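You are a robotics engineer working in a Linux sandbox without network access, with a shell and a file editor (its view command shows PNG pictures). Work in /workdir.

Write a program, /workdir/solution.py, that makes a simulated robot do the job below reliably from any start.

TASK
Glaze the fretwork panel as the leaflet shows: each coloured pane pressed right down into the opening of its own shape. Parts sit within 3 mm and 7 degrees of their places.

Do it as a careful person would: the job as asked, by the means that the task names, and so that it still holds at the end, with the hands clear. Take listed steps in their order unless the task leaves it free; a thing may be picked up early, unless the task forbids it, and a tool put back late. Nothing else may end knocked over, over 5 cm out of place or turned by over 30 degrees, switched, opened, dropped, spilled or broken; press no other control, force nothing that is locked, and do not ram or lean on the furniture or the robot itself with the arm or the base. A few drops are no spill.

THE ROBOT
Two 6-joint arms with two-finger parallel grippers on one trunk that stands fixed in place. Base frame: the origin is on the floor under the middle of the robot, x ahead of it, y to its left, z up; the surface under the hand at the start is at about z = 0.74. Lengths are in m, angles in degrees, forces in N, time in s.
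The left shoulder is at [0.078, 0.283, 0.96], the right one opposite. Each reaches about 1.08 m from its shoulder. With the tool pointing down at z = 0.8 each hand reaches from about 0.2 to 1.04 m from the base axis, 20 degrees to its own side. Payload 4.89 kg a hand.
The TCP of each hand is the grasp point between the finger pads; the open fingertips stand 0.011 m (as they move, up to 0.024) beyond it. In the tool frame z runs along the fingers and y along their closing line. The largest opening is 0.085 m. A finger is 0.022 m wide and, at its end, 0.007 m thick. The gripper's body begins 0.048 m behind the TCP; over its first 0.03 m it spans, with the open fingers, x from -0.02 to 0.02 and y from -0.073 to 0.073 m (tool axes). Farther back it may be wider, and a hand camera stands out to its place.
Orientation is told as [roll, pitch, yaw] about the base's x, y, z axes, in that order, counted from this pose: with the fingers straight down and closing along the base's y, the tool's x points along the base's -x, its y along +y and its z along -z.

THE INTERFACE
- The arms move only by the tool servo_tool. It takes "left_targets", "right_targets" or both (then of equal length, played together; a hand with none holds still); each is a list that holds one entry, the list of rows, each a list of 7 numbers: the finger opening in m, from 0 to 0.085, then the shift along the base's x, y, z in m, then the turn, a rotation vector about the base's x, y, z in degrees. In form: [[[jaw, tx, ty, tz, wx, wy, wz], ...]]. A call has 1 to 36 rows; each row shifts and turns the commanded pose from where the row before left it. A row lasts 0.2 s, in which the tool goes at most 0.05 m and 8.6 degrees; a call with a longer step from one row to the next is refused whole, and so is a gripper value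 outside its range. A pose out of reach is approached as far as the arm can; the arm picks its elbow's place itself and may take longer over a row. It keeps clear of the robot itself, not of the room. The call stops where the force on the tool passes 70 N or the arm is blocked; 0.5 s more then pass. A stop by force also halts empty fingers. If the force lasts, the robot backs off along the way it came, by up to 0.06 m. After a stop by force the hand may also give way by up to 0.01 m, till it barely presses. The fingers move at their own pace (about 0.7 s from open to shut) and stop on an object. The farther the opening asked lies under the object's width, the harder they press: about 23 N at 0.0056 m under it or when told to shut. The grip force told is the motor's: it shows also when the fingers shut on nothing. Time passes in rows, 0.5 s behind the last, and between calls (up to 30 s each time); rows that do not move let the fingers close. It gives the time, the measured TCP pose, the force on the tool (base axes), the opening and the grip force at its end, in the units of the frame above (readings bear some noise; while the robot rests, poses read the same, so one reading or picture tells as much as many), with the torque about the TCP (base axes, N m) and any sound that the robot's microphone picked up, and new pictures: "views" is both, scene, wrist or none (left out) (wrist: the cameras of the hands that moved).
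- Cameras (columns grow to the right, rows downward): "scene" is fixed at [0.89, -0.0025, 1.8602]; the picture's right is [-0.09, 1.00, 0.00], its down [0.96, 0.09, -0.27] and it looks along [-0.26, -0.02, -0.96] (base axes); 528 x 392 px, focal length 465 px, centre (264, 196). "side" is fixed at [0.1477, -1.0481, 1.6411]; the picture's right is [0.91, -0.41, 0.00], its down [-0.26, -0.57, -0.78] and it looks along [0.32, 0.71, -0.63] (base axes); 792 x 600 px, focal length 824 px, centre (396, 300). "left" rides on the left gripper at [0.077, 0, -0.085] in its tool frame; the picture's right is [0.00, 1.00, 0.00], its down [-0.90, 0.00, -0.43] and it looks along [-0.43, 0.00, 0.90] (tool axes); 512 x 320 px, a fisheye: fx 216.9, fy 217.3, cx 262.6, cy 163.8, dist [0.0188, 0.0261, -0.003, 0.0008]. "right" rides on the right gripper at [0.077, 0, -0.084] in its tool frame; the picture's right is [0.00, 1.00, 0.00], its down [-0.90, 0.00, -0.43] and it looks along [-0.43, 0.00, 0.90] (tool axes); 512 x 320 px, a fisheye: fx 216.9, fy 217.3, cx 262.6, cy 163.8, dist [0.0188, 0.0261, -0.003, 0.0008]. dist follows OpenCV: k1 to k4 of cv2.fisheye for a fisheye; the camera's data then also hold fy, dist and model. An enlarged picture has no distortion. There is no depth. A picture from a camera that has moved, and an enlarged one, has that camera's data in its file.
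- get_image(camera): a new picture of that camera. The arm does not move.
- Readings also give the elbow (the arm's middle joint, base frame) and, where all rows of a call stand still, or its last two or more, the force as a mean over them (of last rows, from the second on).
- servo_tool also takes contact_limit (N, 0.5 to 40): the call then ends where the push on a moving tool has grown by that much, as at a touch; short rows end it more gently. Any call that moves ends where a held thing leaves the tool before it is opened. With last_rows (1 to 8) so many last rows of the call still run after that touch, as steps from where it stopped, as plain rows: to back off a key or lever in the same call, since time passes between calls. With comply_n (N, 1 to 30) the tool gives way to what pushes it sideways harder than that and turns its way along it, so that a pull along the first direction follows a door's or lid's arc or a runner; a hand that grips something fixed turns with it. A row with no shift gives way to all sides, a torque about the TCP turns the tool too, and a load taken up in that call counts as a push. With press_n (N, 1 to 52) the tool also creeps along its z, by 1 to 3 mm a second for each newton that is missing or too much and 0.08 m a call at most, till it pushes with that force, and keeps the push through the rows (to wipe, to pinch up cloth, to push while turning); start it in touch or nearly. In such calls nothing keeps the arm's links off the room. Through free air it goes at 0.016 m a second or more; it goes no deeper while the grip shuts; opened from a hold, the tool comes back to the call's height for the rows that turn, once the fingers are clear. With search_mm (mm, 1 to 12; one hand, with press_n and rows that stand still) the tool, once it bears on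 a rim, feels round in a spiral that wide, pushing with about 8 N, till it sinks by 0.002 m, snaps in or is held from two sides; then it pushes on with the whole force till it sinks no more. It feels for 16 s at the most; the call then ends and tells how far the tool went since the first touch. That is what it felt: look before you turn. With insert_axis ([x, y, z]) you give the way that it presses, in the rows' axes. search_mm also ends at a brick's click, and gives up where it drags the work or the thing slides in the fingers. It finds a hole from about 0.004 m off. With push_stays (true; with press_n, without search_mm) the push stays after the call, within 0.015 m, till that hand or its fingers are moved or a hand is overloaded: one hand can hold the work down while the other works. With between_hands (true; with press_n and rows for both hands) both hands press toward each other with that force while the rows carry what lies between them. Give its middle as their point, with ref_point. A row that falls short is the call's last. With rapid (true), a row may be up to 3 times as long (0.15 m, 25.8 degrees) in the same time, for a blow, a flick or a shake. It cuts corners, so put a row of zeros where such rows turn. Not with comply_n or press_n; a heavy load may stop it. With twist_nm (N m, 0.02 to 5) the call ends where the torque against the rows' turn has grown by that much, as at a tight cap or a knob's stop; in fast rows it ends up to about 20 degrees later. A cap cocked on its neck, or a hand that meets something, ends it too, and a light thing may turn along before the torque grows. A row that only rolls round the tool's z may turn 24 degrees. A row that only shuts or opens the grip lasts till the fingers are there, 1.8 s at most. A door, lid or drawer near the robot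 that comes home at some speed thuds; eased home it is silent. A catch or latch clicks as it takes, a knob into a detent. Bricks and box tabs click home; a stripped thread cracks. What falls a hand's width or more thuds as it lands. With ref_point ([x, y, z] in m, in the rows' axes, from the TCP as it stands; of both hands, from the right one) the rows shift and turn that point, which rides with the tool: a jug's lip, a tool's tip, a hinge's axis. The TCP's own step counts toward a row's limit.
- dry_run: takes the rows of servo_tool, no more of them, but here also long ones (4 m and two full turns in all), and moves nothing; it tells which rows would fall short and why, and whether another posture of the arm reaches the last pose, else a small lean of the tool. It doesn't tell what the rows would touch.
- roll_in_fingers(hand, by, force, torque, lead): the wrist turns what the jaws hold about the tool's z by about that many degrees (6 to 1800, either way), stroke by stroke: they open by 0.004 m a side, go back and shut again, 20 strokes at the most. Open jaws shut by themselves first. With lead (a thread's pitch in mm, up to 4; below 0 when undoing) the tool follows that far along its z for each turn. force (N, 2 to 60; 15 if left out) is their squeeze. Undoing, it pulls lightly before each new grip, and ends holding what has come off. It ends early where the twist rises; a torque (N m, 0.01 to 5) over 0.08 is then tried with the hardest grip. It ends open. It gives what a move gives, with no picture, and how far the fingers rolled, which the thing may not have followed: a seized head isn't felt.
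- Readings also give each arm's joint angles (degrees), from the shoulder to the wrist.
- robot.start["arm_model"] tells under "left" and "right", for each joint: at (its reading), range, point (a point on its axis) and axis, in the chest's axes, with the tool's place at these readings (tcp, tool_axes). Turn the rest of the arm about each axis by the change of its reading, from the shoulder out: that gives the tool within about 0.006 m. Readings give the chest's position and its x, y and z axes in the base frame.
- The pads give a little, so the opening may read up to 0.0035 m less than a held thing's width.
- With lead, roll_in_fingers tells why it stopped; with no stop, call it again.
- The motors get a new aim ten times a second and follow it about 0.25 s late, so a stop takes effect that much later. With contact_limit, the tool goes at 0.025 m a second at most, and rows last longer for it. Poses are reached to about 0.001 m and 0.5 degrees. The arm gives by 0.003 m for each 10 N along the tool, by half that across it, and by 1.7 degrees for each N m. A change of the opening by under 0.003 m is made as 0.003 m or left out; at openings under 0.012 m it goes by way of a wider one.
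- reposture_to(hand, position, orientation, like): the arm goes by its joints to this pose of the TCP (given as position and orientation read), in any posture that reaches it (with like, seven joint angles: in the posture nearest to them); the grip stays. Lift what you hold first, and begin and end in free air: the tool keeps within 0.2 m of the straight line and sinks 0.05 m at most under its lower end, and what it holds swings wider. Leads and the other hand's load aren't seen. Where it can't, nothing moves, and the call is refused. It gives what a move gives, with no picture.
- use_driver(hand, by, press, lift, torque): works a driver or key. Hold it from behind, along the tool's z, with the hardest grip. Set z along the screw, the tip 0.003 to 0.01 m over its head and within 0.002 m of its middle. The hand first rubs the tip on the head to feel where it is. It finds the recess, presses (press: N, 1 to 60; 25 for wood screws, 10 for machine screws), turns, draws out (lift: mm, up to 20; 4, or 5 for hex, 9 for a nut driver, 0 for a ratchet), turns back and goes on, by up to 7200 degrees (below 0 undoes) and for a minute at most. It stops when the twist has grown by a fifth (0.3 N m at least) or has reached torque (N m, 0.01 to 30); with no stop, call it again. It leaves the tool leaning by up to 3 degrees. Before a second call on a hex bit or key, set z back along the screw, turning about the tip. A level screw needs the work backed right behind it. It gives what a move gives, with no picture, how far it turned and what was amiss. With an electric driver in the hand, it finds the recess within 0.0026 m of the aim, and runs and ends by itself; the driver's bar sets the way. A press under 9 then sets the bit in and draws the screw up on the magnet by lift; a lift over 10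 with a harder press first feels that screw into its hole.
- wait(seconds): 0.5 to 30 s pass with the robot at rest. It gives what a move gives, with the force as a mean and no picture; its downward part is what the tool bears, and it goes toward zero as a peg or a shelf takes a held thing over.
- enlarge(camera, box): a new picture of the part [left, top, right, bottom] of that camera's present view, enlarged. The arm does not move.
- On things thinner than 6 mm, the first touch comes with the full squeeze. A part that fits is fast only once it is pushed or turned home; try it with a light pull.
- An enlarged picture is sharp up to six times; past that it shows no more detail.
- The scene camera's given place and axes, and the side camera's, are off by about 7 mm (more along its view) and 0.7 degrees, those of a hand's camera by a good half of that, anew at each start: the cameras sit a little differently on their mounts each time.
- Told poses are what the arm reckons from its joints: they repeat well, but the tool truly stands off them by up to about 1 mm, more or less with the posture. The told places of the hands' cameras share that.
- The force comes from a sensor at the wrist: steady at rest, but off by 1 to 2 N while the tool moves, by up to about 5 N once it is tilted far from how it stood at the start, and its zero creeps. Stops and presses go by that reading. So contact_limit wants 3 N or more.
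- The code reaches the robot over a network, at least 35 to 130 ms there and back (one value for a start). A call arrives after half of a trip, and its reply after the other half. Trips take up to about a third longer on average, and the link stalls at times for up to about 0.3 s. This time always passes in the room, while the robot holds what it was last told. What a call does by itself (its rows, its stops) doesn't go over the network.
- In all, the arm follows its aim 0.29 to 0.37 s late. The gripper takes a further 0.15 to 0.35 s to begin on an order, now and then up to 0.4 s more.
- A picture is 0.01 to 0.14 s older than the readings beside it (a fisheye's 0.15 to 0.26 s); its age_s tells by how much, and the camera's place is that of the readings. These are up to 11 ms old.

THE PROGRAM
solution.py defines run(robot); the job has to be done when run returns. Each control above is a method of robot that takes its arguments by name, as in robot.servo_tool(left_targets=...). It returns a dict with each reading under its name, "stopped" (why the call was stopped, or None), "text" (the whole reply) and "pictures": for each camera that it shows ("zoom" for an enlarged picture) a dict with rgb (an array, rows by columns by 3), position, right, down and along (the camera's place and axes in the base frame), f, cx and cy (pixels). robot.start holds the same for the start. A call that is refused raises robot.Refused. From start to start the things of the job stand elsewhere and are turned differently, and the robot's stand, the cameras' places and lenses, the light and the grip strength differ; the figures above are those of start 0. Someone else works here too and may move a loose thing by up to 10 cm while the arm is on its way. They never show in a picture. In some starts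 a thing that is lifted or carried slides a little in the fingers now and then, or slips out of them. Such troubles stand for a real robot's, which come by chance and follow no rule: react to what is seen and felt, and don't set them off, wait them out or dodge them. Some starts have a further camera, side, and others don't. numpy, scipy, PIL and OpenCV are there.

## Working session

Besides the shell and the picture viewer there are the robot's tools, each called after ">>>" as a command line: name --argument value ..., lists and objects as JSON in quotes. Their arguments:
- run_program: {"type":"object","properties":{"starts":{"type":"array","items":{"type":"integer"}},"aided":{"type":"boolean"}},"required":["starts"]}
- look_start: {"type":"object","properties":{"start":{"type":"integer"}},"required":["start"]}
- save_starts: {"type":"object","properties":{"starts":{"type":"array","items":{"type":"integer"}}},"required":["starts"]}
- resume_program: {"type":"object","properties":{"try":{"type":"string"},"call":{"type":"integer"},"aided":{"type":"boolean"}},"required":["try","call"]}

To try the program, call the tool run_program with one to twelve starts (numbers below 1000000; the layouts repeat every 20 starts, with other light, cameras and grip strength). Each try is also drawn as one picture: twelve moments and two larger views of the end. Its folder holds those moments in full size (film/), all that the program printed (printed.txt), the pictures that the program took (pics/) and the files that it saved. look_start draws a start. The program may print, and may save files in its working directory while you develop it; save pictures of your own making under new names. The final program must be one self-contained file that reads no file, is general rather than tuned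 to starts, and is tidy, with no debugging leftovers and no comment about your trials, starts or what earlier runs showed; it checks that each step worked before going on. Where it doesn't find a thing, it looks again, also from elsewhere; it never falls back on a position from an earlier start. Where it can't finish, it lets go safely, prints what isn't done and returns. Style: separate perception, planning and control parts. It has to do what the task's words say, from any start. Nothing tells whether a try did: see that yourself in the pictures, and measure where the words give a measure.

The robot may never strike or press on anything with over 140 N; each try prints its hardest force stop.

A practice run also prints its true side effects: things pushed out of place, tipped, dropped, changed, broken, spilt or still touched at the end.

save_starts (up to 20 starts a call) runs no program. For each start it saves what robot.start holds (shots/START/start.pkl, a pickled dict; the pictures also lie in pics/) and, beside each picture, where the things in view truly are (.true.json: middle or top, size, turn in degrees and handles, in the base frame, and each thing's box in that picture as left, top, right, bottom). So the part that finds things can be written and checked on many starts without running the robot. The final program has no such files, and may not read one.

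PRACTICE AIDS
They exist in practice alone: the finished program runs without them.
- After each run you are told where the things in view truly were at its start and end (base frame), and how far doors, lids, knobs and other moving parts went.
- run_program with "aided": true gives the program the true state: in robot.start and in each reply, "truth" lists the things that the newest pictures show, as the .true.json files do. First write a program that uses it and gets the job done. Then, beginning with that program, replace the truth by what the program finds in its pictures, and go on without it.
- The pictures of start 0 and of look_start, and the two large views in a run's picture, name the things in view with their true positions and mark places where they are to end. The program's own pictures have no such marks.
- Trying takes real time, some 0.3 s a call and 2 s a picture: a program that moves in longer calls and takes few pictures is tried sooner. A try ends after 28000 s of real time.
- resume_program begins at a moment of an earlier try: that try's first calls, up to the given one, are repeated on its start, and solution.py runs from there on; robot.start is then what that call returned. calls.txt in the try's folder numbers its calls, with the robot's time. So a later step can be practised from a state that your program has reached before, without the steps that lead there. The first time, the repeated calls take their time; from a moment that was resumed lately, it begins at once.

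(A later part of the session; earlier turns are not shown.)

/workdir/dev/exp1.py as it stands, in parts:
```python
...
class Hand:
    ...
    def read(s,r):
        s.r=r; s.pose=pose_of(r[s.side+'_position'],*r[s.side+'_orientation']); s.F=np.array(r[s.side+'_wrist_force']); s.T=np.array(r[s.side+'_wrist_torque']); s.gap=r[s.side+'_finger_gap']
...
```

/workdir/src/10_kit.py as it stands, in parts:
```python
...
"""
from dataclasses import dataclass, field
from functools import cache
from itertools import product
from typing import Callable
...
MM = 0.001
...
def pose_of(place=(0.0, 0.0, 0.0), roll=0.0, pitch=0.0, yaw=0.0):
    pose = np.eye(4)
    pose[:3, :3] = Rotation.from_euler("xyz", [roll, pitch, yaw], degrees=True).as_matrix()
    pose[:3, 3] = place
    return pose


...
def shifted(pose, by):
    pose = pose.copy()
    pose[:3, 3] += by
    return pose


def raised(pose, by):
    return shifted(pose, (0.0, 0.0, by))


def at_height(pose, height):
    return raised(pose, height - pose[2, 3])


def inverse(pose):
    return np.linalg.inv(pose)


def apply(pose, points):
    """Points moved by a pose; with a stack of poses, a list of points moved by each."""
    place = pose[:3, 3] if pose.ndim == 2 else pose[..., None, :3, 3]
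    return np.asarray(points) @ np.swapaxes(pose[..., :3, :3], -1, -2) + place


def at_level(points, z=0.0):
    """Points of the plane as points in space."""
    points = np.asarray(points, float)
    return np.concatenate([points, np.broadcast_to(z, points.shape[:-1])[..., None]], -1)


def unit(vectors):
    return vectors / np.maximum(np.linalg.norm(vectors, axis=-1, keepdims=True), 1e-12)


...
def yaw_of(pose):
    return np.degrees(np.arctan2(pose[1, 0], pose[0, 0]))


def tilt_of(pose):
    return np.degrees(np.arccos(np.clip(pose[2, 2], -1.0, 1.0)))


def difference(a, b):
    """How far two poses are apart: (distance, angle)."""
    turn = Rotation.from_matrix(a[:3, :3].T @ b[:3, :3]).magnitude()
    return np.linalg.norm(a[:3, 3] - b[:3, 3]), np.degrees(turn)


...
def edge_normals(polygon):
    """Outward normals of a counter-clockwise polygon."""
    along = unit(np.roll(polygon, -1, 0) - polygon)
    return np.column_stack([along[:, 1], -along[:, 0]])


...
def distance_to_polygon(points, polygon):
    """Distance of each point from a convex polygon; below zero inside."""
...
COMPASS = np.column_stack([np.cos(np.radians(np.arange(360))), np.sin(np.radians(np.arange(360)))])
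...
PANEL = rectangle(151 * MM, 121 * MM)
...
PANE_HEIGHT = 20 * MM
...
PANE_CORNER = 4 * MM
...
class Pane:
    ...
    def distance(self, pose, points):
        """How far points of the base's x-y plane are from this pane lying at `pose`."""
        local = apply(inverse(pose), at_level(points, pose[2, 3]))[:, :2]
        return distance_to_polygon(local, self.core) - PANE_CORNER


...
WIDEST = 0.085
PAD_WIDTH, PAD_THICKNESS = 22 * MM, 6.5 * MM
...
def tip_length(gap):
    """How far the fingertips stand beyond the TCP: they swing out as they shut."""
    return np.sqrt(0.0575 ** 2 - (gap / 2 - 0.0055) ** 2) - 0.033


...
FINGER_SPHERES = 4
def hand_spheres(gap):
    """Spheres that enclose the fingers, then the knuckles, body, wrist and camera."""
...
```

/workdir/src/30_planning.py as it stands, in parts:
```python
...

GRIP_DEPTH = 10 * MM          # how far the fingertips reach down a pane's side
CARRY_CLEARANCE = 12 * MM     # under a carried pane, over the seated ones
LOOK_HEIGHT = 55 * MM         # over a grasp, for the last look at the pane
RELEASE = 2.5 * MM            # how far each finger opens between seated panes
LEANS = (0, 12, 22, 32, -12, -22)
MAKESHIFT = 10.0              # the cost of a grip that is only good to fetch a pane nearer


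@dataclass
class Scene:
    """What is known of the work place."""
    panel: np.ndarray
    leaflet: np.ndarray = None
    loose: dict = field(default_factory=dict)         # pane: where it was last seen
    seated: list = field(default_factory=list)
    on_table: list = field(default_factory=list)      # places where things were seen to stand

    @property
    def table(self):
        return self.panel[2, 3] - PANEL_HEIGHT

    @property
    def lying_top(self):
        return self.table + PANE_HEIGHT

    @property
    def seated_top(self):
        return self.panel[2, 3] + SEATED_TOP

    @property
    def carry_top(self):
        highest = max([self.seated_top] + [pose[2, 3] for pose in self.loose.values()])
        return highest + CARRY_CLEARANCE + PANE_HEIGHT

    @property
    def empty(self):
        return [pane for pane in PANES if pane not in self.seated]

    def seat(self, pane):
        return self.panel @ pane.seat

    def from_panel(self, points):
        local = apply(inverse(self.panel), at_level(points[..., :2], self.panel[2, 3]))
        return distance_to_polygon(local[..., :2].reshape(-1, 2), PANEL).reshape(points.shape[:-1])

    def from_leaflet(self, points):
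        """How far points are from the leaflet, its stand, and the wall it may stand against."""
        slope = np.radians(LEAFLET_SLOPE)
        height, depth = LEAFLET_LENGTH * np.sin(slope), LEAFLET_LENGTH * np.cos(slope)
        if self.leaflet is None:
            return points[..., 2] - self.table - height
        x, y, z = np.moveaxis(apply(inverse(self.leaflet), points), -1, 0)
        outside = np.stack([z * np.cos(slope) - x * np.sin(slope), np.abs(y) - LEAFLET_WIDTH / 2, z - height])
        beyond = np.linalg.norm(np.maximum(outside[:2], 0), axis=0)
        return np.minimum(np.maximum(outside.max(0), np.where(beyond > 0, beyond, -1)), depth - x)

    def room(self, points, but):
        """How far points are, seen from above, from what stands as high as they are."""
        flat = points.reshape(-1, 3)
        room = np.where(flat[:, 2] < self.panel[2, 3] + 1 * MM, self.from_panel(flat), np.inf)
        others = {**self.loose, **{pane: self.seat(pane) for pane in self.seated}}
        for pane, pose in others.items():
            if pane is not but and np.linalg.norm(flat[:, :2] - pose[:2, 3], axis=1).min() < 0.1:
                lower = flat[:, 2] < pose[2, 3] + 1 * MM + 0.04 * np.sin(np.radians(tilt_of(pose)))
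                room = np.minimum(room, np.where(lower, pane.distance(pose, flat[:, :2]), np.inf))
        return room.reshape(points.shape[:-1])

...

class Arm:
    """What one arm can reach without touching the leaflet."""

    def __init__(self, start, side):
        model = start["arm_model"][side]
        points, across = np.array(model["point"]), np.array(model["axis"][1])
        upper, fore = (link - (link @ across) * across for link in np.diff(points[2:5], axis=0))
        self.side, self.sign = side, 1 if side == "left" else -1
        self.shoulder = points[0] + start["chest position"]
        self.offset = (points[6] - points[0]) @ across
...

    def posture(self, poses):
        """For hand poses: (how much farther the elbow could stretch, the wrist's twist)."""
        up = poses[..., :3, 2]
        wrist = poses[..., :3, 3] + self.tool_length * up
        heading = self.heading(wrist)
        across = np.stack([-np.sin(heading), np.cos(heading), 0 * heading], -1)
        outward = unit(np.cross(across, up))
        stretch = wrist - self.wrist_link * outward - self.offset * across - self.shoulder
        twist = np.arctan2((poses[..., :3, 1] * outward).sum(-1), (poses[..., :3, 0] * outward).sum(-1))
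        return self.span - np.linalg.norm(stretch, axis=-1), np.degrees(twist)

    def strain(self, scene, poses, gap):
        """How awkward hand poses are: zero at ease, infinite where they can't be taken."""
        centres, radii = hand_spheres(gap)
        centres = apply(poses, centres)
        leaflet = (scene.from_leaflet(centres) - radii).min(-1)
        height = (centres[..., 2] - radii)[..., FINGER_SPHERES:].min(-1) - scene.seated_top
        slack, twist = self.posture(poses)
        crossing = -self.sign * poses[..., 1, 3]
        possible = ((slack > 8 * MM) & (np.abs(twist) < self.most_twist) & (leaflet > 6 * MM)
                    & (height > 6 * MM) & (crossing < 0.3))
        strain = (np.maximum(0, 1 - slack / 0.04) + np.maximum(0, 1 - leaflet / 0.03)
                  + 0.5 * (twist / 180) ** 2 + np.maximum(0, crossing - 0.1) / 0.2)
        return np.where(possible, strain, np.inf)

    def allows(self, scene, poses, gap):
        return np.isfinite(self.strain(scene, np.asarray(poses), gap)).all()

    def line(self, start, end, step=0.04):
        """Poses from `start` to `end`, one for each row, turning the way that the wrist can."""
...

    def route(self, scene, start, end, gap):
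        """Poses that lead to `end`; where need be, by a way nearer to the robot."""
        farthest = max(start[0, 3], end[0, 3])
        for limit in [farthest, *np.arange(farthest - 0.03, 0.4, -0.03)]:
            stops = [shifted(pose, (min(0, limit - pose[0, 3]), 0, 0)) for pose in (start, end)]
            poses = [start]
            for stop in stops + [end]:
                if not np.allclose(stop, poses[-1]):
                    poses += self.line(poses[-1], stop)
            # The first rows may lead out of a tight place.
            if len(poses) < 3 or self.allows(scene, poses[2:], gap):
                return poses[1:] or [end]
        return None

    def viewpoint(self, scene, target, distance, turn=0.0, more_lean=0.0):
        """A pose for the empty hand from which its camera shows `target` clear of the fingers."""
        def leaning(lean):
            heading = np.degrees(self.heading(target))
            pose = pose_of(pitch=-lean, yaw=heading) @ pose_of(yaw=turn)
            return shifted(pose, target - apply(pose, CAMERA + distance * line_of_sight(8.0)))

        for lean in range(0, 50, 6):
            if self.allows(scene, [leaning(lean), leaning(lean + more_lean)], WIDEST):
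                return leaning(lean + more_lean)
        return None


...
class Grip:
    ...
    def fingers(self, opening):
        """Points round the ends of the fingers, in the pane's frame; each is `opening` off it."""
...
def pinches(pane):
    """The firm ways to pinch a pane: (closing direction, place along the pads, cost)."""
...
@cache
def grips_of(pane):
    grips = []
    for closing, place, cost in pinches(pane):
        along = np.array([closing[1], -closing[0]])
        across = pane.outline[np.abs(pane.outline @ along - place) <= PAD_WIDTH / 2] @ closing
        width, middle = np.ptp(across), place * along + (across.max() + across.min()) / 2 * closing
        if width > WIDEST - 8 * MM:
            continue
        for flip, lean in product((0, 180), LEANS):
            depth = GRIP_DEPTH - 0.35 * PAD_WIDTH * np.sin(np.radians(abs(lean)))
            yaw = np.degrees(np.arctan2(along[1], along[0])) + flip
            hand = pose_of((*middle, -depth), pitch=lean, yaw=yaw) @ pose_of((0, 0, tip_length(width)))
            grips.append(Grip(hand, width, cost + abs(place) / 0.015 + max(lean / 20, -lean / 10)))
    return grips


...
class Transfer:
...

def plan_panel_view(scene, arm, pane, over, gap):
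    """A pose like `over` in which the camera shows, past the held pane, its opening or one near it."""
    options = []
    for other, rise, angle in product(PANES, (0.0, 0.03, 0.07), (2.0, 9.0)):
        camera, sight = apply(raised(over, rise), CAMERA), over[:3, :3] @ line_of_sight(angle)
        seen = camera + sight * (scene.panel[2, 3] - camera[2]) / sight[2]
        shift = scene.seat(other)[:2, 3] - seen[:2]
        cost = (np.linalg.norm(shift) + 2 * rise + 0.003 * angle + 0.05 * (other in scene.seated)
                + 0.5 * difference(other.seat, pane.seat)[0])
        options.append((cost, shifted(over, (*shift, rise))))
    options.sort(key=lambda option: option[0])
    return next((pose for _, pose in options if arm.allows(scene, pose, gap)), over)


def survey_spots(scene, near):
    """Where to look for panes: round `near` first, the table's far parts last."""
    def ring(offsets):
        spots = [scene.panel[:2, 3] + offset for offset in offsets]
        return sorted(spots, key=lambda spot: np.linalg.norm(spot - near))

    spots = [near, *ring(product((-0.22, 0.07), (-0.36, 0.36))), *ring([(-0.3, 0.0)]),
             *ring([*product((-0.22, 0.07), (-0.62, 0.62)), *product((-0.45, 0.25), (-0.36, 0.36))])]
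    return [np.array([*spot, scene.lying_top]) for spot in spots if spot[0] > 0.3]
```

```bash
cd /workdir; python - <<'E'
s=open('src/30_planning.py').read()
def cut(a,b,new):
    global s
    i=s.index(a); j=s.index(b,i) if b else len(s)
    s=s[:i]+new+s[j:]
cut('GRIP_DEPTH =','@dataclass\nclass Scene','''GRIP_DEPTH = 10 * MM          # how far the fingertips reach down a pane's side
SHALLOW_DEPTH = 5.8 * MM
CARRY_CLEARANCE = 18 * MM     # under a carried pane, over all that stands on the table
LOOK_HEIGHT = 55 * MM         # back from a grasp, for the last look at the pane
RELEASE = 2.5 * MM            # how far each finger opens between seated panes
MAKESHIFT = 10.0              # the cost of a grip that isn't good enough to seat a pane with


''')
cut('    @property\n    def carry_top','    def from_leaflet','''    @property
    def peak(self):
        tops = [pane.body(pose)[:, 2].max() for pane, pose in self.loose.items()]
        return max([self.seated_top, *tops])

    @property
    def known(self):
        return {**self.loose, **{pane: self.seat(pane) for pane in self.seated}}

    def seat(self, pane):
        return self.panel @ pane.seat

    def without(self, pane):
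        return replace(self, loose={other: pose for other, pose in self.loose.items() if other is not pane})

    def lies_flat(self, pose):
        return tilt_of(pose) < 4 and abs(pose[2, 3] - self.lying_top) < 3.5 * MM

    def aloft(self, pane, pose):
        """A pane's pose, moved to the height at which it is carried."""
        return raised(pose, self.peak + CARRY_CLEARANCE - pane.body(pose)[:, 2].min())

    def from_panel(self, points):
        beyond = np.abs(apply(inverse(self.panel), points)[..., :2]) - PANEL.max(0)
        return np.linalg.norm(np.maximum(beyond, 0), axis=-1) + np.minimum(beyond.max(-1), 0)

''')
cut('    def room(self','class Arm:','''    def room(self, points):
        """How far points are, seen from above, from what stands as high as they are."""
        flat = points.reshape(-1, 3)
        room = np.where(flat[:, 2] < self.panel[2, 3] + 1 * MM, self.from_panel(flat), np.inf)
        for pane, pose in self.known.items():
            near = ((np.linalg.norm(flat[:, :2] - pose[:2, 3], axis=1) < 0.15)
                    & (flat[:, 2] < pane.body(pose)[:, 2].max() + 1 * MM))
            room[near] = np.minimum(room[near], pane.distance(pose, flat[near, :2]))
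        return room.reshape(points.shape[:-1])

    def headroom(self, points):
        """Roughly how far points are from the table and all that lies on it."""
        def from_block(aside, top):
            return np.hypot(np.maximum(aside, 0), np.maximum(points[..., 2] - top, 0))

        room = np.minimum(points[..., 2] - self.table, from_block(self.from_panel(points), self.seated_top))
        for pane, pose in self.loose.items():
            aside = np.hypot(points[..., 0] - pose[0, 3], points[..., 1] - pose[1, 3]) - pane.extent.max()
            room = np.minimum(room, from_block(aside, pane.body(pose)[:, 2].max()))
        return room

    def free_spots(self):
        """Places on the table with room for a pane and the fingers round it."""
        known = np.float32([*self.on_table, *apply(self.panel, at_level(PANEL))[:, :2]])
        hull = cv2.convexHull(known)[:, 0].astype(float)
        axes = (np.arange(low, high, 0.03) for low, high in zip(hull.min(0), hull.max(0)))
        spots = np.array(list(product(*axes)))
        spots = at_level(spots[distance_to_polygon(spots, hull) < 0], self.table)
        return spots[(self.room(spots) > 0.06) & (self.from_leaflet(spots) > 0.08)]


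''')
s=s.replace('"""What one arm can reach without touching the leaflet."""','"""What one arm can reach without touching anything."""')
cut('    def posture(self','    def allows','''    def posture(self, poses):
        """For hand poses: (where the forearm ends, the wrist's twist)."""
        up = poses[..., :3, 2]
        wrist = poses[..., :3, 3] + self.tool_length * up
        heading = self.heading(wrist)
        across = np.stack([-np.sin(heading), np.cos(heading), 0 * heading], -1)
        outward = unit(np.cross(across, up))
        twist = np.arctan2((poses[..., :3, 1] * outward).sum(-1), (poses[..., :3, 0] * outward).sum(-1))
        return wrist - self.wrist_link * outward - self.offset * across, np.degrees(twist)

    def strain(self, scene, poses, gap):
        """How awkward hand poses are: zero at ease, infinite where they can't be taken."""
        centres, radii = hand_spheres(gap)
        centres = apply(poses, centres)
        leaflet = (scene.from_leaflet(centres) - radii).min(-1)
        headroom = (scene.headroom(centres[..., FINGER_SPHERES:, :]) - radii[FINGER_SPHERES:]).min(-1)
        forearm, twist = self.posture(poses)
        slack = self.span - np.linalg.norm(forearm - self.shoulder, axis=-1)
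        crossing = -self.sign * poses[..., 1, 3]
        possible = ((slack > 8 * MM) & (np.abs(twist) < self.most_twist) & (leaflet > 6 * MM)
                    & (headroom > 6 * MM) & (forearm[..., 2] > scene.table + 0.13) & (crossing < 0.3)
                    & (poses[..., 2, 2] > 0.35))
        strain = (np.maximum(0, 1 - slack / 0.04) + np.maximum(0, 1 - leaflet / 0.03)
                  + np.maximum(0, 1 - headroom / 0.02) + 0.5 * (twist / 180) ** 2
                  + np.maximum(0, crossing - 0.1) / 0.2)
        return np.where(possible, strain, np.inf)

''')
cut('    def route(self','    def viewpoint','''    def route(self, scene, start, end, gap):
        """Poses that lead to `end`, over the panes; where need be, by a way nearer to the robot."""
        ends = [at_height(pose, max(pose[2, 3], scene.peak + 0.035)) for pose in (start, end)]
        farthest = max(start[0, 3], end[0, 3])
        for limit in [farthest, *np.arange(farthest - 0.03, 0.4, -0.03)]:
            stops = [shifted(pose, (min(0, limit - pose[0, 3]), 0, 0)) for pose in ends]
            poses = [start]
            for stop in (ends[0], *stops, ends[1], end):
                if not np.allclose(stop, poses[-1]):
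                    poses += self.line(poses[-1], stop)
            # The first rows may lead out of a tight place.
            if len(poses) < 3 or self.allows(scene, poses[2:], gap):
                return poses[1:] or [end]
        return None

''')
s=s.replace("@dataclass\nclass Grip:","@dataclass(eq=False)\nclass Grip:")
cut('@cache\ndef grips_of','def plan_panel_view','''def side_grips(pane):
    """Grips on a pane's sides from over its top, the hand leaning round the closing line."""
    for closing, place, cost in pinches(pane):
        along = np.array([closing[1], -closing[0]])
        across = pane.outline[np.abs(pane.outline @ along - place) <= PAD_WIDTH / 2] @ closing
        width, middle = np.ptp(across), place * along + (across.max() + across.min()) / 2 * closing
        if width > WIDEST - 8 * MM:
            continue
        for flip, lean in product((0, 180), (0, 12, 22, 32, 45, 60, 75, 90, -12, -22, -32, -45, -60, -75)):
            slant = np.sin(np.radians(lean))
            depths = {max(SHALLOW_DEPTH, GRIP_DEPTH - 0.35 * PAD_WIDTH * abs(slant)): abs(lean) > 32}
            depths.setdefault(SHALLOW_DEPTH, True)
            for depth, makeshift in depths.items():
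                hand = (pose_of((*middle, -depth), yaw=np.degrees(np.arctan2(along[1], along[0])) + flip)
                        @ pose_of((-8 * MM * slant, 0, 0), pitch=lean) @ pose_of((0, 0, tip_length(width))))
                yield Grip(hand, width, cost + abs(place) / 0.015 + max(lean / 20, -lean / 10) * (not makeshift)
                           + MAKESHIFT * makeshift)


def face_grips(pane):
    """Grips on a pane's top and foot, from all round it."""
    for bearing, flip in product(range(0, 360, 20), (0, 180)):
        tips = COMPASS[bearing] * max(0.0, pane.extent[bearing] - 20 * MM)
        hand = (pose_of((*tips, -PANE_HEIGHT / 2), pitch=90, yaw=bearing)
                @ pose_of((0, 0, tip_length(PANE_HEIGHT)), yaw=90 + flip))
        yield Grip(hand, PANE_HEIGHT, MAKESHIFT + 2)


@cache
def grips_of(pane):
    above = list(side_grips(pane))
    # From below, the same places on the sides are pinched with the hand mirrored.
    mirror = pose_of((0, 0, -PANE_HEIGHT)) @ np.diag([1.0, 1.0, -1.0, 1.0])
    below = [Grip(mirror @ grip.hand @ np.diag([1.0, -1.0, 1.0, 1.0]), grip.width, grip.cost + MAKESHIFT)
             for grip in above]
    return [*above, *below, *face_grips(pane)]


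def holding_strain(scene, arm, grips, poses):
    """For a pane's poses and each grip, the arm's strain there, a little back and a little higher."""
    hands = poses[..., None, :, :] @ np.array([grip.hand for grip in grips])
    lift = pose_of((0, 0, LOOK_HEIGHT))
    gap = max(grip.width for grip in grips) + 5 * MM
    return np.max([arm.strain(scene, each, gap) for each in (hands, hands @ lift, lift @ hands)], 0)


def finger_room(scene, grips, pose, opening):
    """For each grip on a pane at `pose`, how clear the opened fingers stay of other things."""
    points = apply(pose, [grip.fingers(opening) for grip in grips])
    return np.where(points[..., 2].min(1) < scene.table + 2 * MM, -1.0, scene.room(points).min(1))


def holds(scene, arms, grips, pose, opening, least, ample):
    """The cost of each (arm, grip) that leaves the fingers at least the `least` room."""
    grips = [grip for grip in grips if (pose @ grip.hand)[2, 2] > 0.35]
    room = finger_room(scene, grips, pose, opening)
    cramping = np.where(room < least, np.inf, 2 * np.maximum(0, (ample - room) / (ample - least)))
    return {(arm, grip): grip.cost + cost for arm in arms
            for grip, cost in zip(grips, cramping + holding_strain(scene, arm, grips, pose))
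            if np.isfinite(cost)}


def seating_holds(scene, arms, pane):
    grips = [grip for grip in grips_of(pane) if grip.cost < MAKESHIFT]
    return holds(scene, arms, grips, scene.seat(pane), RELEASE, -1.5 * MM, 1.5 * MM)


# ---- Moving a pane -------------------------------------------------------------------

@dataclass
class Transfer:
    pane: Pane
    arm: Arm
    grip: Grip
    jaw: float                  # the opening with which the fingers go round the pane
    stopover: np.ndarray        # where it is put down for another grip; None: into its opening


def postures(pane, tilts):
    """Poses of a pane on a table at the origin, tipped over each of its edges by the tilts.

    Those are left out from which it wouldn't come to rest at the nearest right angle.
    """
    following = np.roll(pane.core, -1, 0)
    for tilt in tilts:
        for a, b, normal in zip(pane.core, following, edge_normals(pane.core)):
            balance = np.degrees(np.arctan2(a @ normal + PANE_CORNER, PANE_HEIGHT / 2))
            stands = min(a @ unit(a - b), b @ unit(b - a)) > 3 * MM and tilt < 175 - balance
            if tilt in (0, 180) or tilt < balance - 8 or (tilt >= 90 and stands):
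                pose = pose_of(pitch=tilt) @ pose_of(yaw=-np.degrees(np.arctan2(normal[1], normal[0])))
                body = pane.body(pose)
                yield shifted(pose, -np.array([*body[:, :2].mean(0), body[:, 2].min()]))
            if tilt in (0, 180):
                break


def least_costs(scene, costs, poses):
    """For a pane's poses, each hold's cost with the strain of holding it there: (holds, costs)."""
    keys, columns = [], []
    for arm in {arm: None for arm, _ in costs}:
        grips = [grip for other, grip in costs if other is arm]
        keys += [(arm, grip) for grip in grips]
        columns.append(holding_strain(scene, arm, grips, poses) + [costs[arm, grip] for grip in grips])
    return keys, np.concatenate(columns, -1)


def stopovers(scene, pane, pose, taking, seating):
    """Ways to put a pane down on the table, the best first: (hold, stopover).

    Face up is best; else it is let fall face up, else stood on edge, else only moved into the open.
    """
    spots = scene.free_spots()
    handy = (pose[:2, 3] + scene.seat(pane)[:2, 3]) / 2 - (0.25, 0)
    away = np.linalg.norm(spots[:, :2] - handy, axis=1)
    turns = np.array([pose_of(yaw=yaw) for yaw in range(0, 360, 20)])
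    for tilts in ([0], [25, 45], [90, 102], [180]):
        if tilts[0] > 1.5 * tilt_of(pose):
            return
        choices = []
        for posture in postures(pane, tilts):
            bare = Scene(shifted(scene.panel, (-9, 0, 0)))
            grips = list({grip: None for _, grip in taking})
            clear = finger_room(bare, grips, raised(posture, scene.table), 5 * MM) > 0
            fitting = {key: cost for key, cost in taking.items()
                       if clear[grips.index(key[1])] and (posture @ key[1].hand)[2, 2] > 0.35}
            if fitting:
                choices.append((posture, fitting))
        level = tilts == [0]
        order = np.argsort(away if level else away - 3 * np.minimum(scene.room(spots), 0.14))
        for spot in spots[order[:40]]:
            options = []
            for posture, fitting in choices:
                goals = pose_of(spot) @ turns @ posture
                keys, costs = least_costs(scene, fitting, goals)
                if level and np.isfinite(costs).any():
                    costs += least_costs(scene, seating, goals)[1].min(1, keepdims=True)
                options += [(costs[k].min() + difference(pose, goal)[1] / 180, keys[costs[k].argmin()], goal)
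                            for k, goal in enumerate(goals) if np.isfinite(costs[k].min())]
            yield from (option[1:] for option in sorted(options, key=lambda option: option[0])[:8])


def plan_transfer(scene, arms, pane, shunned, to_opening=True):
    """The best way to take a pane to its opening, or else to a place from where that is easier."""
    pose, others = scene.loose[pane], scene.without(pane)
    taking = holds(others, arms, grips_of(pane), pose, 3 * MM, 0.5 * MM, 8 * MM)
    taking = {key: cost + 1.5 * shunned.count(key[1]) for key, cost in taking.items()}
    seating = seating_holds(others, arms, pane)
    if not taking or not seating:
        return None
    direct = sorted(taking.keys() & seating.keys(), key=lambda key: taking[key] + seating[key] - key[1].cost)
    ways = [(key, None) for key in direct[:12] if to_opening and scene.lies_flat(pose)]
    for (arm, grip), stopover in chain(ways, stopovers(others, pane, pose, taking, seating)):
        goal = scene.seat(pane) if stopover is None else stopover
        if arm.route(others, *(others.aloft(pane, end) @ grip.hand for end in (pose, goal)), grip.width):
            opening = 3 * MM + np.clip(finger_room(others, [grip], pose, 3 * MM)[0] / 2, 0, 5 * MM)
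            return Transfer(pane, arm, grip, min(WIDEST, grip.width + 2 * opening), stopover)
    return None


def plan_making_room(scene, arms, pane, shunned):
    """A transfer of the nearest loose pane that can be moved out of this one's way."""
    distances = {other: difference(pose, scene.loose[pane])[0] for other, pose in scene.without(pane).loose.items()}
    transfers = (plan_transfer(scene, arms, other, shunned, to_opening=False)
                 for other in sorted(distances, key=distances.get) if distances[other] < 0.09)
    return next(filter(None, transfers), None)


def plan_set_down(scene, arm, pane, hand, held, gap):
    """Where a pane that is `held` in the hand can be put on the table again."""
    now = hand @ held
    spots = sorted(scene.free_spots(), key=lambda spot: np.linalg.norm(spot - now[:3, 3]))
    for posture, spot in product((pose_of(yaw=yaw_of(now)), now)[tilt_of(now) > 45:], spots[:60]):
        goal = shifted(posture, spot - (*posture[:2, 3], pane.body(posture)[:, 2].min()))
        over = scene.aloft(pane, goal) @ inverse(held)
        if arm.allows(scene, [goal @ inverse(held), over], gap) and arm.route(scene, hand, over, gap):
            return goal
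    return None


''')
s=s.replace("spots = [near, *ring(product((-0.22, 0.07), (-0.36, 0.36))), *ring([(-0.3, 0.0)]),","spots = [*ring(product((-0.22, 0.07), (-0.36, 0.36))), *ring([(-0.3, 0.0)]),")
s=s.replace('"""Where to look for panes: round `near` first, the table\'s far parts last."""','"""Where to look for panes: those nearest to `near` first, the table\'s far parts last."""')
open('src/30_planning.py','w').write(s)
s=open('src/10_kit.py').read()
s=s.replace("import dataclass, field","import dataclass, field, replace").replace("import product","import chain, product")
open('src/10_kit.py','w').write(s)
E
cat dev/plan_test.py
```

```text
import sys,pickle,json,time,glob
exec(''.join(open(f).read() for f in sorted(glob.glob('src/[123]*.py'))))
def truth_scene(i):
    d=pickle.load(open(f'shots/{i}/start.pkl','rb'))
    things={}
    for f in glob.glob(f'shots/{i}/pics/*.true.json'):
        for t in json.load(open(f))['things']: things[(t['name'],tuple(t['size']))]=t
    P=[t for t in things.values() if 'panel' in t['name']][0]
    sc=Scene(pose_of((*P['centre'][:2],0.763),yaw=P['yaw']))
    v=View(d['pictures']['scene']); s,T=find_panel(v,0.763); s2,L=find_leaflet(v,T); sc.leaflet=shifted(L,sc.panel[:3,3]-T[:3,3])
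    for t in things.values():
        if not t['name'].endswith(' pane'): continue
        c=[p for p in PANES if p.colour in t['name']]
        p=min(c,key=lambda p:np.abs(np.ptp(p.outline,axis=0)-t['size'][:2]).sum())
        mid=(p.outline.max(0)+p.outline.min(0))/2
        sc.loose[p]=pose_of((*t['centre'][:2],0.76),yaw=t['yaw'])@pose_of((*-mid,0))
    sc.on_table=[q[:2,3] for q in sc.loose.values()]
    return d,sc
if __name__=='__main__':
    print([len(grips_of(p))//12 for p in PANES])
    for i in map(int,sys.argv[1:] or range(20)):
        d,sc=truth_scene(i); arms=[Arm(d,s) for s in ('right','left')]; o=[]; t=time.time()
        for p in PANES:
            if p not in sc.loose: sc.seated.append(p); o.append('--'); continue
            w=''
            for k in range(3):
                tr=plan_transfer(sc,arms,p,[])
                if tr is None: w+='FAIL'; break
                lean=np.degrees(np.arcsin(-tr.grip.hand[2,0]))
                w+=tr.arm.side[0]+(f'{lean:+.0f}' if abs(lean)>1 else '')
                if tr.stopover is None: break
                sc.loose[p]=tr.stopover; w+='>'
            del sc.loose[p]; sc.seated.append(p); o.append(w)
        print(i,' '.join(o),round(time.time()-t,1))
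```

```bash
cd /workdir; ls -la . src dev; cat build.sh; wc -l src/*; cat src/10_kit.py
```

```text
.:
total 108
drwxr-xr-x  8 agent agent  4096 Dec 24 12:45 .
drwxr-xr-x 22 root  root   4096 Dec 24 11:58 ..
-rwxr-xr-x  1 agent agent   188 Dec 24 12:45 build.sh
drwxr-xr-x  3 agent agent  4096 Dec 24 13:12 dev
drwxr-xr-x  2 agent agent  4096 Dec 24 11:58 pics
drwxr-xr-x 14 agent agent  4096 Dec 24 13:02 runs
drwxr-xr-x 22 agent agent  4096 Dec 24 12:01 shots
-rw-r--r--  1 agent agent 69754 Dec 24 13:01 solution.py
drwxr-xr-x  2 agent agent  4096 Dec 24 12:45 src
drwxr-xr-x  3 agent agent  4096 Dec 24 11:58 start0

dev:
total 18000
drwxr-xr-x 3 agent agent    4096 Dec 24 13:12 .
drwxr-xr-x 8 agent agent    4096 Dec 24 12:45 ..
-rw-r--r-- 1 agent agent    2042 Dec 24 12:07 S.pkl
-rw-r--r-- 1 agent agent    5367 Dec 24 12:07 ba.py
-rw-r--r-- 1 agent agent    6946 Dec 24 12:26 exp1.py
-rw-r--r-- 1 agent agent    2522 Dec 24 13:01 exp_drop.py
-rw-r--r-- 1 agent agent     888 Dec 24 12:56 lib.py
-rw-r--r-- 1 agent agent    2298 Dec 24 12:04 lib0.py
-rw-r--r-- 1 agent agent 3950012 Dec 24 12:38 m.png
-rw-r--r-- 1 agent agent  521836 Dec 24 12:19 m2.png
-rw-r--r-- 1 agent agent 2804021 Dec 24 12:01 m_scene0.png
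-rw-r--r-- 1 agent agent 2744025 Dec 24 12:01 m_scene1.png
-rw-r--r-- 1 agent agent 2684039 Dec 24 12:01 m_side0.png
-rw-r--r-- 1 agent agent 2660933 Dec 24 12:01 m_side1.png
-rw-r--r-- 1 agent agent     586 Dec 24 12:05 mont.py
-rw-r--r-- 1 agent agent 1494812 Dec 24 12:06 o0.png
-rw-r--r-- 1 agent agent 1478660 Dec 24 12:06 o3.png
-rw-r--r-- 1 agent agent     974 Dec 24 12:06 ortho.py
-rw-r--r-- 1 agent agent    2660 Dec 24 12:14 panefit0.py
-rw-r--r-- 1 agent agent    1819 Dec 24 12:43 plan_test.py
-rw-r--r-- 1 agent agent    1850 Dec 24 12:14 polys.pkl
drwxr-xr-x 2 agent agent    4096 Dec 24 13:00 src_v1
-rw-r--r-- 1 agent agent    1804 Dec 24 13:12 stray_test.py
-rw-r--r-- 1 agent agent    1412 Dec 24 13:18 t.py
-rw-r--r-- 1 agent agent    2949 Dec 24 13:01 trace.py

src:
total 92
drwxr-xr-x 2 agent agent  4096 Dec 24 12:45 .
drwxr-xr-x 8 agent agent  4096 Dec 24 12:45 ..
-rw-r--r-- 1 agent agent 10026 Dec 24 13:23 10_kit.py
-rw-r--r-- 1 agent agent 25606 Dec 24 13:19 20_perception.py
-rw-r--r-- 1 agent agent 22688 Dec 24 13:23 30_planning.py
-rw-r--r-- 1 agent agent  3596 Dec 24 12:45 40_control.py
-rw-r--r-- 1 agent agent 14066 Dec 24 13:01 50_job.py
#!/bin/bash
cd /workdir
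cat src/[0-9]*.py > solution.py
[ "$1" = dev ] && cat dev/trace.py >> solution.py
python -c "import ast;ast.parse(open('solution.py').read())" && wc -l solution.py
  248 src/10_kit.py
  536 src/20_perception.py
  437 src/30_planning.py
   86 src/40_control.py
  300 src/50_job.py
 1607 total
"""Glaze the fretwork panel: set each pane into its own opening and press it home.

Lengths are in metres and angles in degrees.  A pose is a 4 x 4 matrix in the base frame.
"""
from dataclasses import dataclass, field, replace
from functools import cache
from itertools import chain, product
from typing import Callable

import cv2
import numpy as np
from scipy.ndimage import gaussian_filter1d, map_coordinates
from scipy.optimize import least_squares
from scipy.spatial.transform import Rotation

MM = 0.001


# ======================================================================================
# Geometry
# ======================================================================================

def pose_of(place=(0.0, 0.0, 0.0), roll=0.0, pitch=0.0, yaw=0.0):
    pose = np.eye(4)
    pose[:3, :3] = Rotation.from_euler("xyz", [roll, pitch, yaw], degrees=True).as_matrix()
    pose[:3, 3] = place
    return pose


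def small_motion(vector):
    """The pose for a shift (m) and a rotation vector (rad); for a stack of them, a stack."""
    vector = np.asarray(vector, float)
    pose = np.tile(np.eye(4), (*vector.shape[:-1], 1, 1))
    pose[..., :3, :3] = Rotation.from_rotvec(vector[..., 3:]).as_matrix()
    pose[..., :3, 3] = vector[..., :3]
    return pose


def shifted(pose, by):
    pose = pose.copy()
    pose[:3, 3] += by
    return pose


def raised(pose, by):
    return shifted(pose, (0.0, 0.0, by))


def at_height(pose, height):
    return raised(pose, height - pose[2, 3])


def inverse(pose):
    return np.linalg.inv(pose)


def apply(pose, points):
    """Points moved by a pose; with a stack of poses, a list of points moved by each."""
    place = pose[:3, 3] if pose.ndim == 2 else pose[..., None, :3, 3]
    return np.asarray(points) @ np.swapaxes(pose[..., :3, :3], -1, -2) + place


def at_level(points, z=0.0):
    """Points of the plane as points in space."""
    points = np.asarray(points, float)
    return np.concatenate([points, np.broadcast_to(z, points.shape[:-1])[..., None]], -1)


def unit(vectors):
    return vectors / np.maximum(np.linalg.norm(vectors, axis=-1, keepdims=True), 1e-12)


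def wrap(angle):
    return (angle + 180.0) % 360.0 - 180.0


def yaw_of(pose):
    return np.degrees(np.arctan2(pose[1, 0], pose[0, 0]))


def tilt_of(pose):
    return np.degrees(np.arccos(np.clip(pose[2, 2], -1.0, 1.0)))


def difference(a, b):
    """How far two poses are apart: (distance, angle)."""
    turn = Rotation.from_matrix(a[:3, :3].T @ b[:3, :3]).magnitude()
    return np.linalg.norm(a[:3, 3] - b[:3, 3]), np.degrees(turn)


def is_near(a, b, distance, angle):
    return np.less(difference(a, b), (distance, angle)).all()


def edge_normals(polygon):
    """Outward normals of a counter-clockwise polygon."""
    along = unit(np.roll(polygon, -1, 0) - polygon)
    return np.column_stack([along[:, 1], -along[:, 0]])


def inset(polygon, by):
    normals = edge_normals(polygon)
    offsets = (normals * polygon).sum(1) - by
    return np.array([np.linalg.solve(normals[[i - 1, i]], offsets[[i - 1, i]])
                     for i in range(len(polygon))])


def edge_points(polygon, spacing, trim=0.0):
    """Evenly spaced points on the edges, `trim` short of the corners, and their normals."""
    points, normals = [], []
    for a, b, normal in zip(polygon, np.roll(polygon, -1, 0), edge_normals(polygon)):
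        length = np.linalg.norm(b - a)
        count = max(1, round((length - 2 * trim) / spacing))
        steps = trim + (np.arange(count) + 0.5) * (length - 2 * trim) / count
        points.append(a + np.outer(steps / length, b - a))
        normals.append(np.tile(normal, (count, 1)))
    return np.vstack(points), np.vstack(normals)


def distance_to_polygon(points, polygon):
    """Distance of each point from a convex polygon; below zero inside."""
    edges = np.roll(polygon, -1, 0) - polygon
    offsets = points[:, None, :] - polygon
    share = np.clip((offsets * edges).sum(2) / (edges ** 2).sum(1), 0.0, 1.0)
    distance = np.linalg.norm(offsets - share[..., None] * edges, axis=2).min(1)
    inside = ((offsets * edge_normals(polygon)).sum(2) < 0).all(1)
    return np.where(inside, -distance, distance)


def rectangle(half_x, half_y):
    return np.array([(-1, -1), (1, -1), (1, 1), (-1, 1)]) * (half_x, half_y)


COMPASS = np.column_stack([np.cos(np.radians(np.arange(360))), np.sin(np.radians(np.arange(360)))])


# ======================================================================================
# The kit, as the leaflet draws it
# ======================================================================================

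# Steps 2 to 5 of the leaflet, in its order: each pane's colour and the corners of its
# opening, in mm from the middle of the fret as the view "from above" shows it.
STEPS = (
    (("blue", ((70.0, 80.4), (86.8, 60.7), (136.9, 79.8), (136.9, 106.9), (60.1, 106.9))),
     ("yellow", ((-10.7, 58.4), (-0.6, 46.9), (53.2, 79.7), (43.0, 106.9), (-2.2, 106.9))),
     ("teal", ((-81.5, 89.3), (-61.8, 53.8), (-26.2, 62.5), (-18.5, 106.9), (-80.8, 106.9))),
     ("pink", ((-136.9, 57.9), (-97.5, 91.3), (-96.9, 106.9), (-136.9, 106.9)))),
    (("teal", ((90.1, 23.3), (136.9, 4.5), (136.9, 62.7), (92.0, 45.4))),
     ("pink", ((10.7, 12.4), (25.2, 2.3), (73.9, 22.5), (76.1, 48.5), (61.3, 65.9), (6.7, 32.6))),
     ("blue", ((-68.4, 9.4), (-56.7, -5.7), (-5.7, 12.8), (-9.8, 32.8), (-22.1, 47.0),
               (-59.6, 37.7))),
     ("yellow", ((-136.9, 36.8), (-136.9, 16.1), (-83.3, 15.8), (-74.5, 43.6), (-91.9, 75.0)))),
    (("yellow", ((97.8, -54.0), (105.0, -60.3), (136.9, -53.9), (136.9, -12.8), (89.8, 6.1))),
     ("blue", ((30.3, -49.6), (81.0, -49.9), (73.8, 5.1), (32.0, -12.2))),
     ("pink", ((-51.1, -41.4), (14.1, -50.8), (16.0, -10.9), (2.3, -1.3), (-51.3, -20.8))),
     ("teal", ((-136.9, -57.6), (-67.2, -41.6), (-67.4, -17.9), (-81.3, -0.2), (-136.9, 0.1)))),
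    (("pink", ((98.4, -106.9), (136.9, -106.9), (136.9, -70.4), (108.6, -75.9))),
     ("teal", ((26.3, -106.9), (81.4, -106.9), (93.2, -71.5), (87.2, -66.0), (28.1, -65.7))),
     ("yellow", ((-47.1, -106.9), (10.2, -106.9), (12.0, -66.7), (-50.2, -57.8))),
     ("blue", ((-136.9, -106.9), (-63.2, -106.9), (-66.3, -57.9), (-136.9, -74.0)))),
)
HUES = {"yellow": 48.0, "teal": 170.0, "blue": 226.0, "pink": 335.0}
FRET_HUE = 260.0

FRET = rectangle(145 * MM, 115 * MM)
PANEL = rectangle(151 * MM, 121 * MM)
PANEL_HEIGHT = 23 * MM                        # the panel's frame is the middle of the fret's top
OPENING_DEPTH = 6.5 * MM
PANE_HEIGHT = 20 * MM
PANE_PLAY = 0.75 * MM
PANE_CORNER = 4 * MM
PANE_BEVEL = 1.2 * MM
SEATED_TOP = 13 * MM                          # a seated pane's top over the fret

LEAFLET_WIDTH, LEAFLET_LENGTH, LEAFLET_SLOPE = 0.425, 0.302, 60.5
TABLE_HEIGHT = 0.74                           # roughly; the panel tells it exactly


class Pane:
    """A pane's shape.  Its frame is the middle of its top, turned as the panel when seated."""

    def __init__(self, step, colour, corners):
        self.name = f"{colour} pane of step {step}"
        self.step, self.colour = step, colour
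        self.opening = np.array(corners) * MM
        moments = cv2.moments(np.array(corners, np.float32))
        middle = np.array([moments["m10"], moments["m01"]]) / moments["m00"] * MM
        self.seat = pose_of((*middle, SEATED_TOP))
        # The outline is this polygon grown by the radius of the corners.
        self.core = inset(self.opening, PANE_PLAY + PANE_CORNER) - middle
        self.extent = (self.core @ COMPASS.T).max(0) + PANE_CORNER
        straight, normals = edge_points(self.core, 1 * MM)
        arcs = COMPASS[::15]
        self.normals = np.vstack([normals, arcs])
        self.outline = np.vstack([straight, self.core[(self.core @ arcs.T).argmax(0)]])
        self.outline = self.outline + PANE_CORNER * self.normals

    def body(self, pose, margin=0.0):
        """Points round the corners of this pane's top and foot at `pose`, a margin beyond them."""
        ways = COMPASS[::24]
        rim = self.core[(self.core @ ways.T).argmax(0)] + (PANE_CORNER + margin) * ways
        return apply(pose, np.vstack([at_level(rim), at_level(rim, -PANE_HEIGHT)]))

    def distance(self, pose, points):
        """How far points of the base's x-y plane are from this pane lying at `pose`."""
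        local = apply(inverse(pose), at_level(points, pose[2, 3]))[:, :2]
        return distance_to_polygon(local, self.core) - PANE_CORNER


PANES = [Pane(step, *entry) for step, row in enumerate(STEPS, 2) for entry in row]


# ======================================================================================
# The hand
# ======================================================================================
# Its frame stands at the TCP, with z up the fingers, y along their closing line and the
# camera towards -x.

CAMERA = np.array([-0.077, 0.0, 0.0845])
FINGERS_BEGIN = 4.0       # the angle below a picture's middle at which the fingers show
WIDEST = 0.085
PAD_WIDTH, PAD_THICKNESS = 22 * MM, 6.5 * MM
FINGER_WIDTH, FINGER_THICKNESS = 15 * MM, 13 * MM


def tip_length(gap):
    """How far the fingertips stand beyond the TCP: they swing out as they shut."""
    return np.sqrt(0.0575 ** 2 - (gap / 2 - 0.0055) ** 2) - 0.033


def line_of_sight(angle):
    """The direction `angle` from that of the fingers, away from the camera's side."""
    return np.array([np.sin(np.radians(angle)), 0.0, -np.cos(np.radians(angle))])


FINGER_SPHERES = 4


def hand_spheres(gap):
    """Spheres that enclose the fingers, then the knuckles, body, wrist and camera."""
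    spheres = [(0, side * (gap / 2 + 6 * MM), z, radius)
               for z, radius in ((-0.01, 0.014), (0.018, 0.018)) for side in (-1, 1)]
    spheres += [(0, -0.05, 0.06, 0.026), (0, 0.05, 0.06, 0.026), (0, 0, 0.09, 0.045),
                (0, 0, 0.15, 0.05), (0, 0, 0.2, 0.055), (0, 0, 0.26, 0.065),
                (-0.083, 0, 0.095, 0.034), (-0.05, 0, 0.12, 0.03)]
    return np.array(spheres)[:, :3], np.array(spheres)[:, 3]
```

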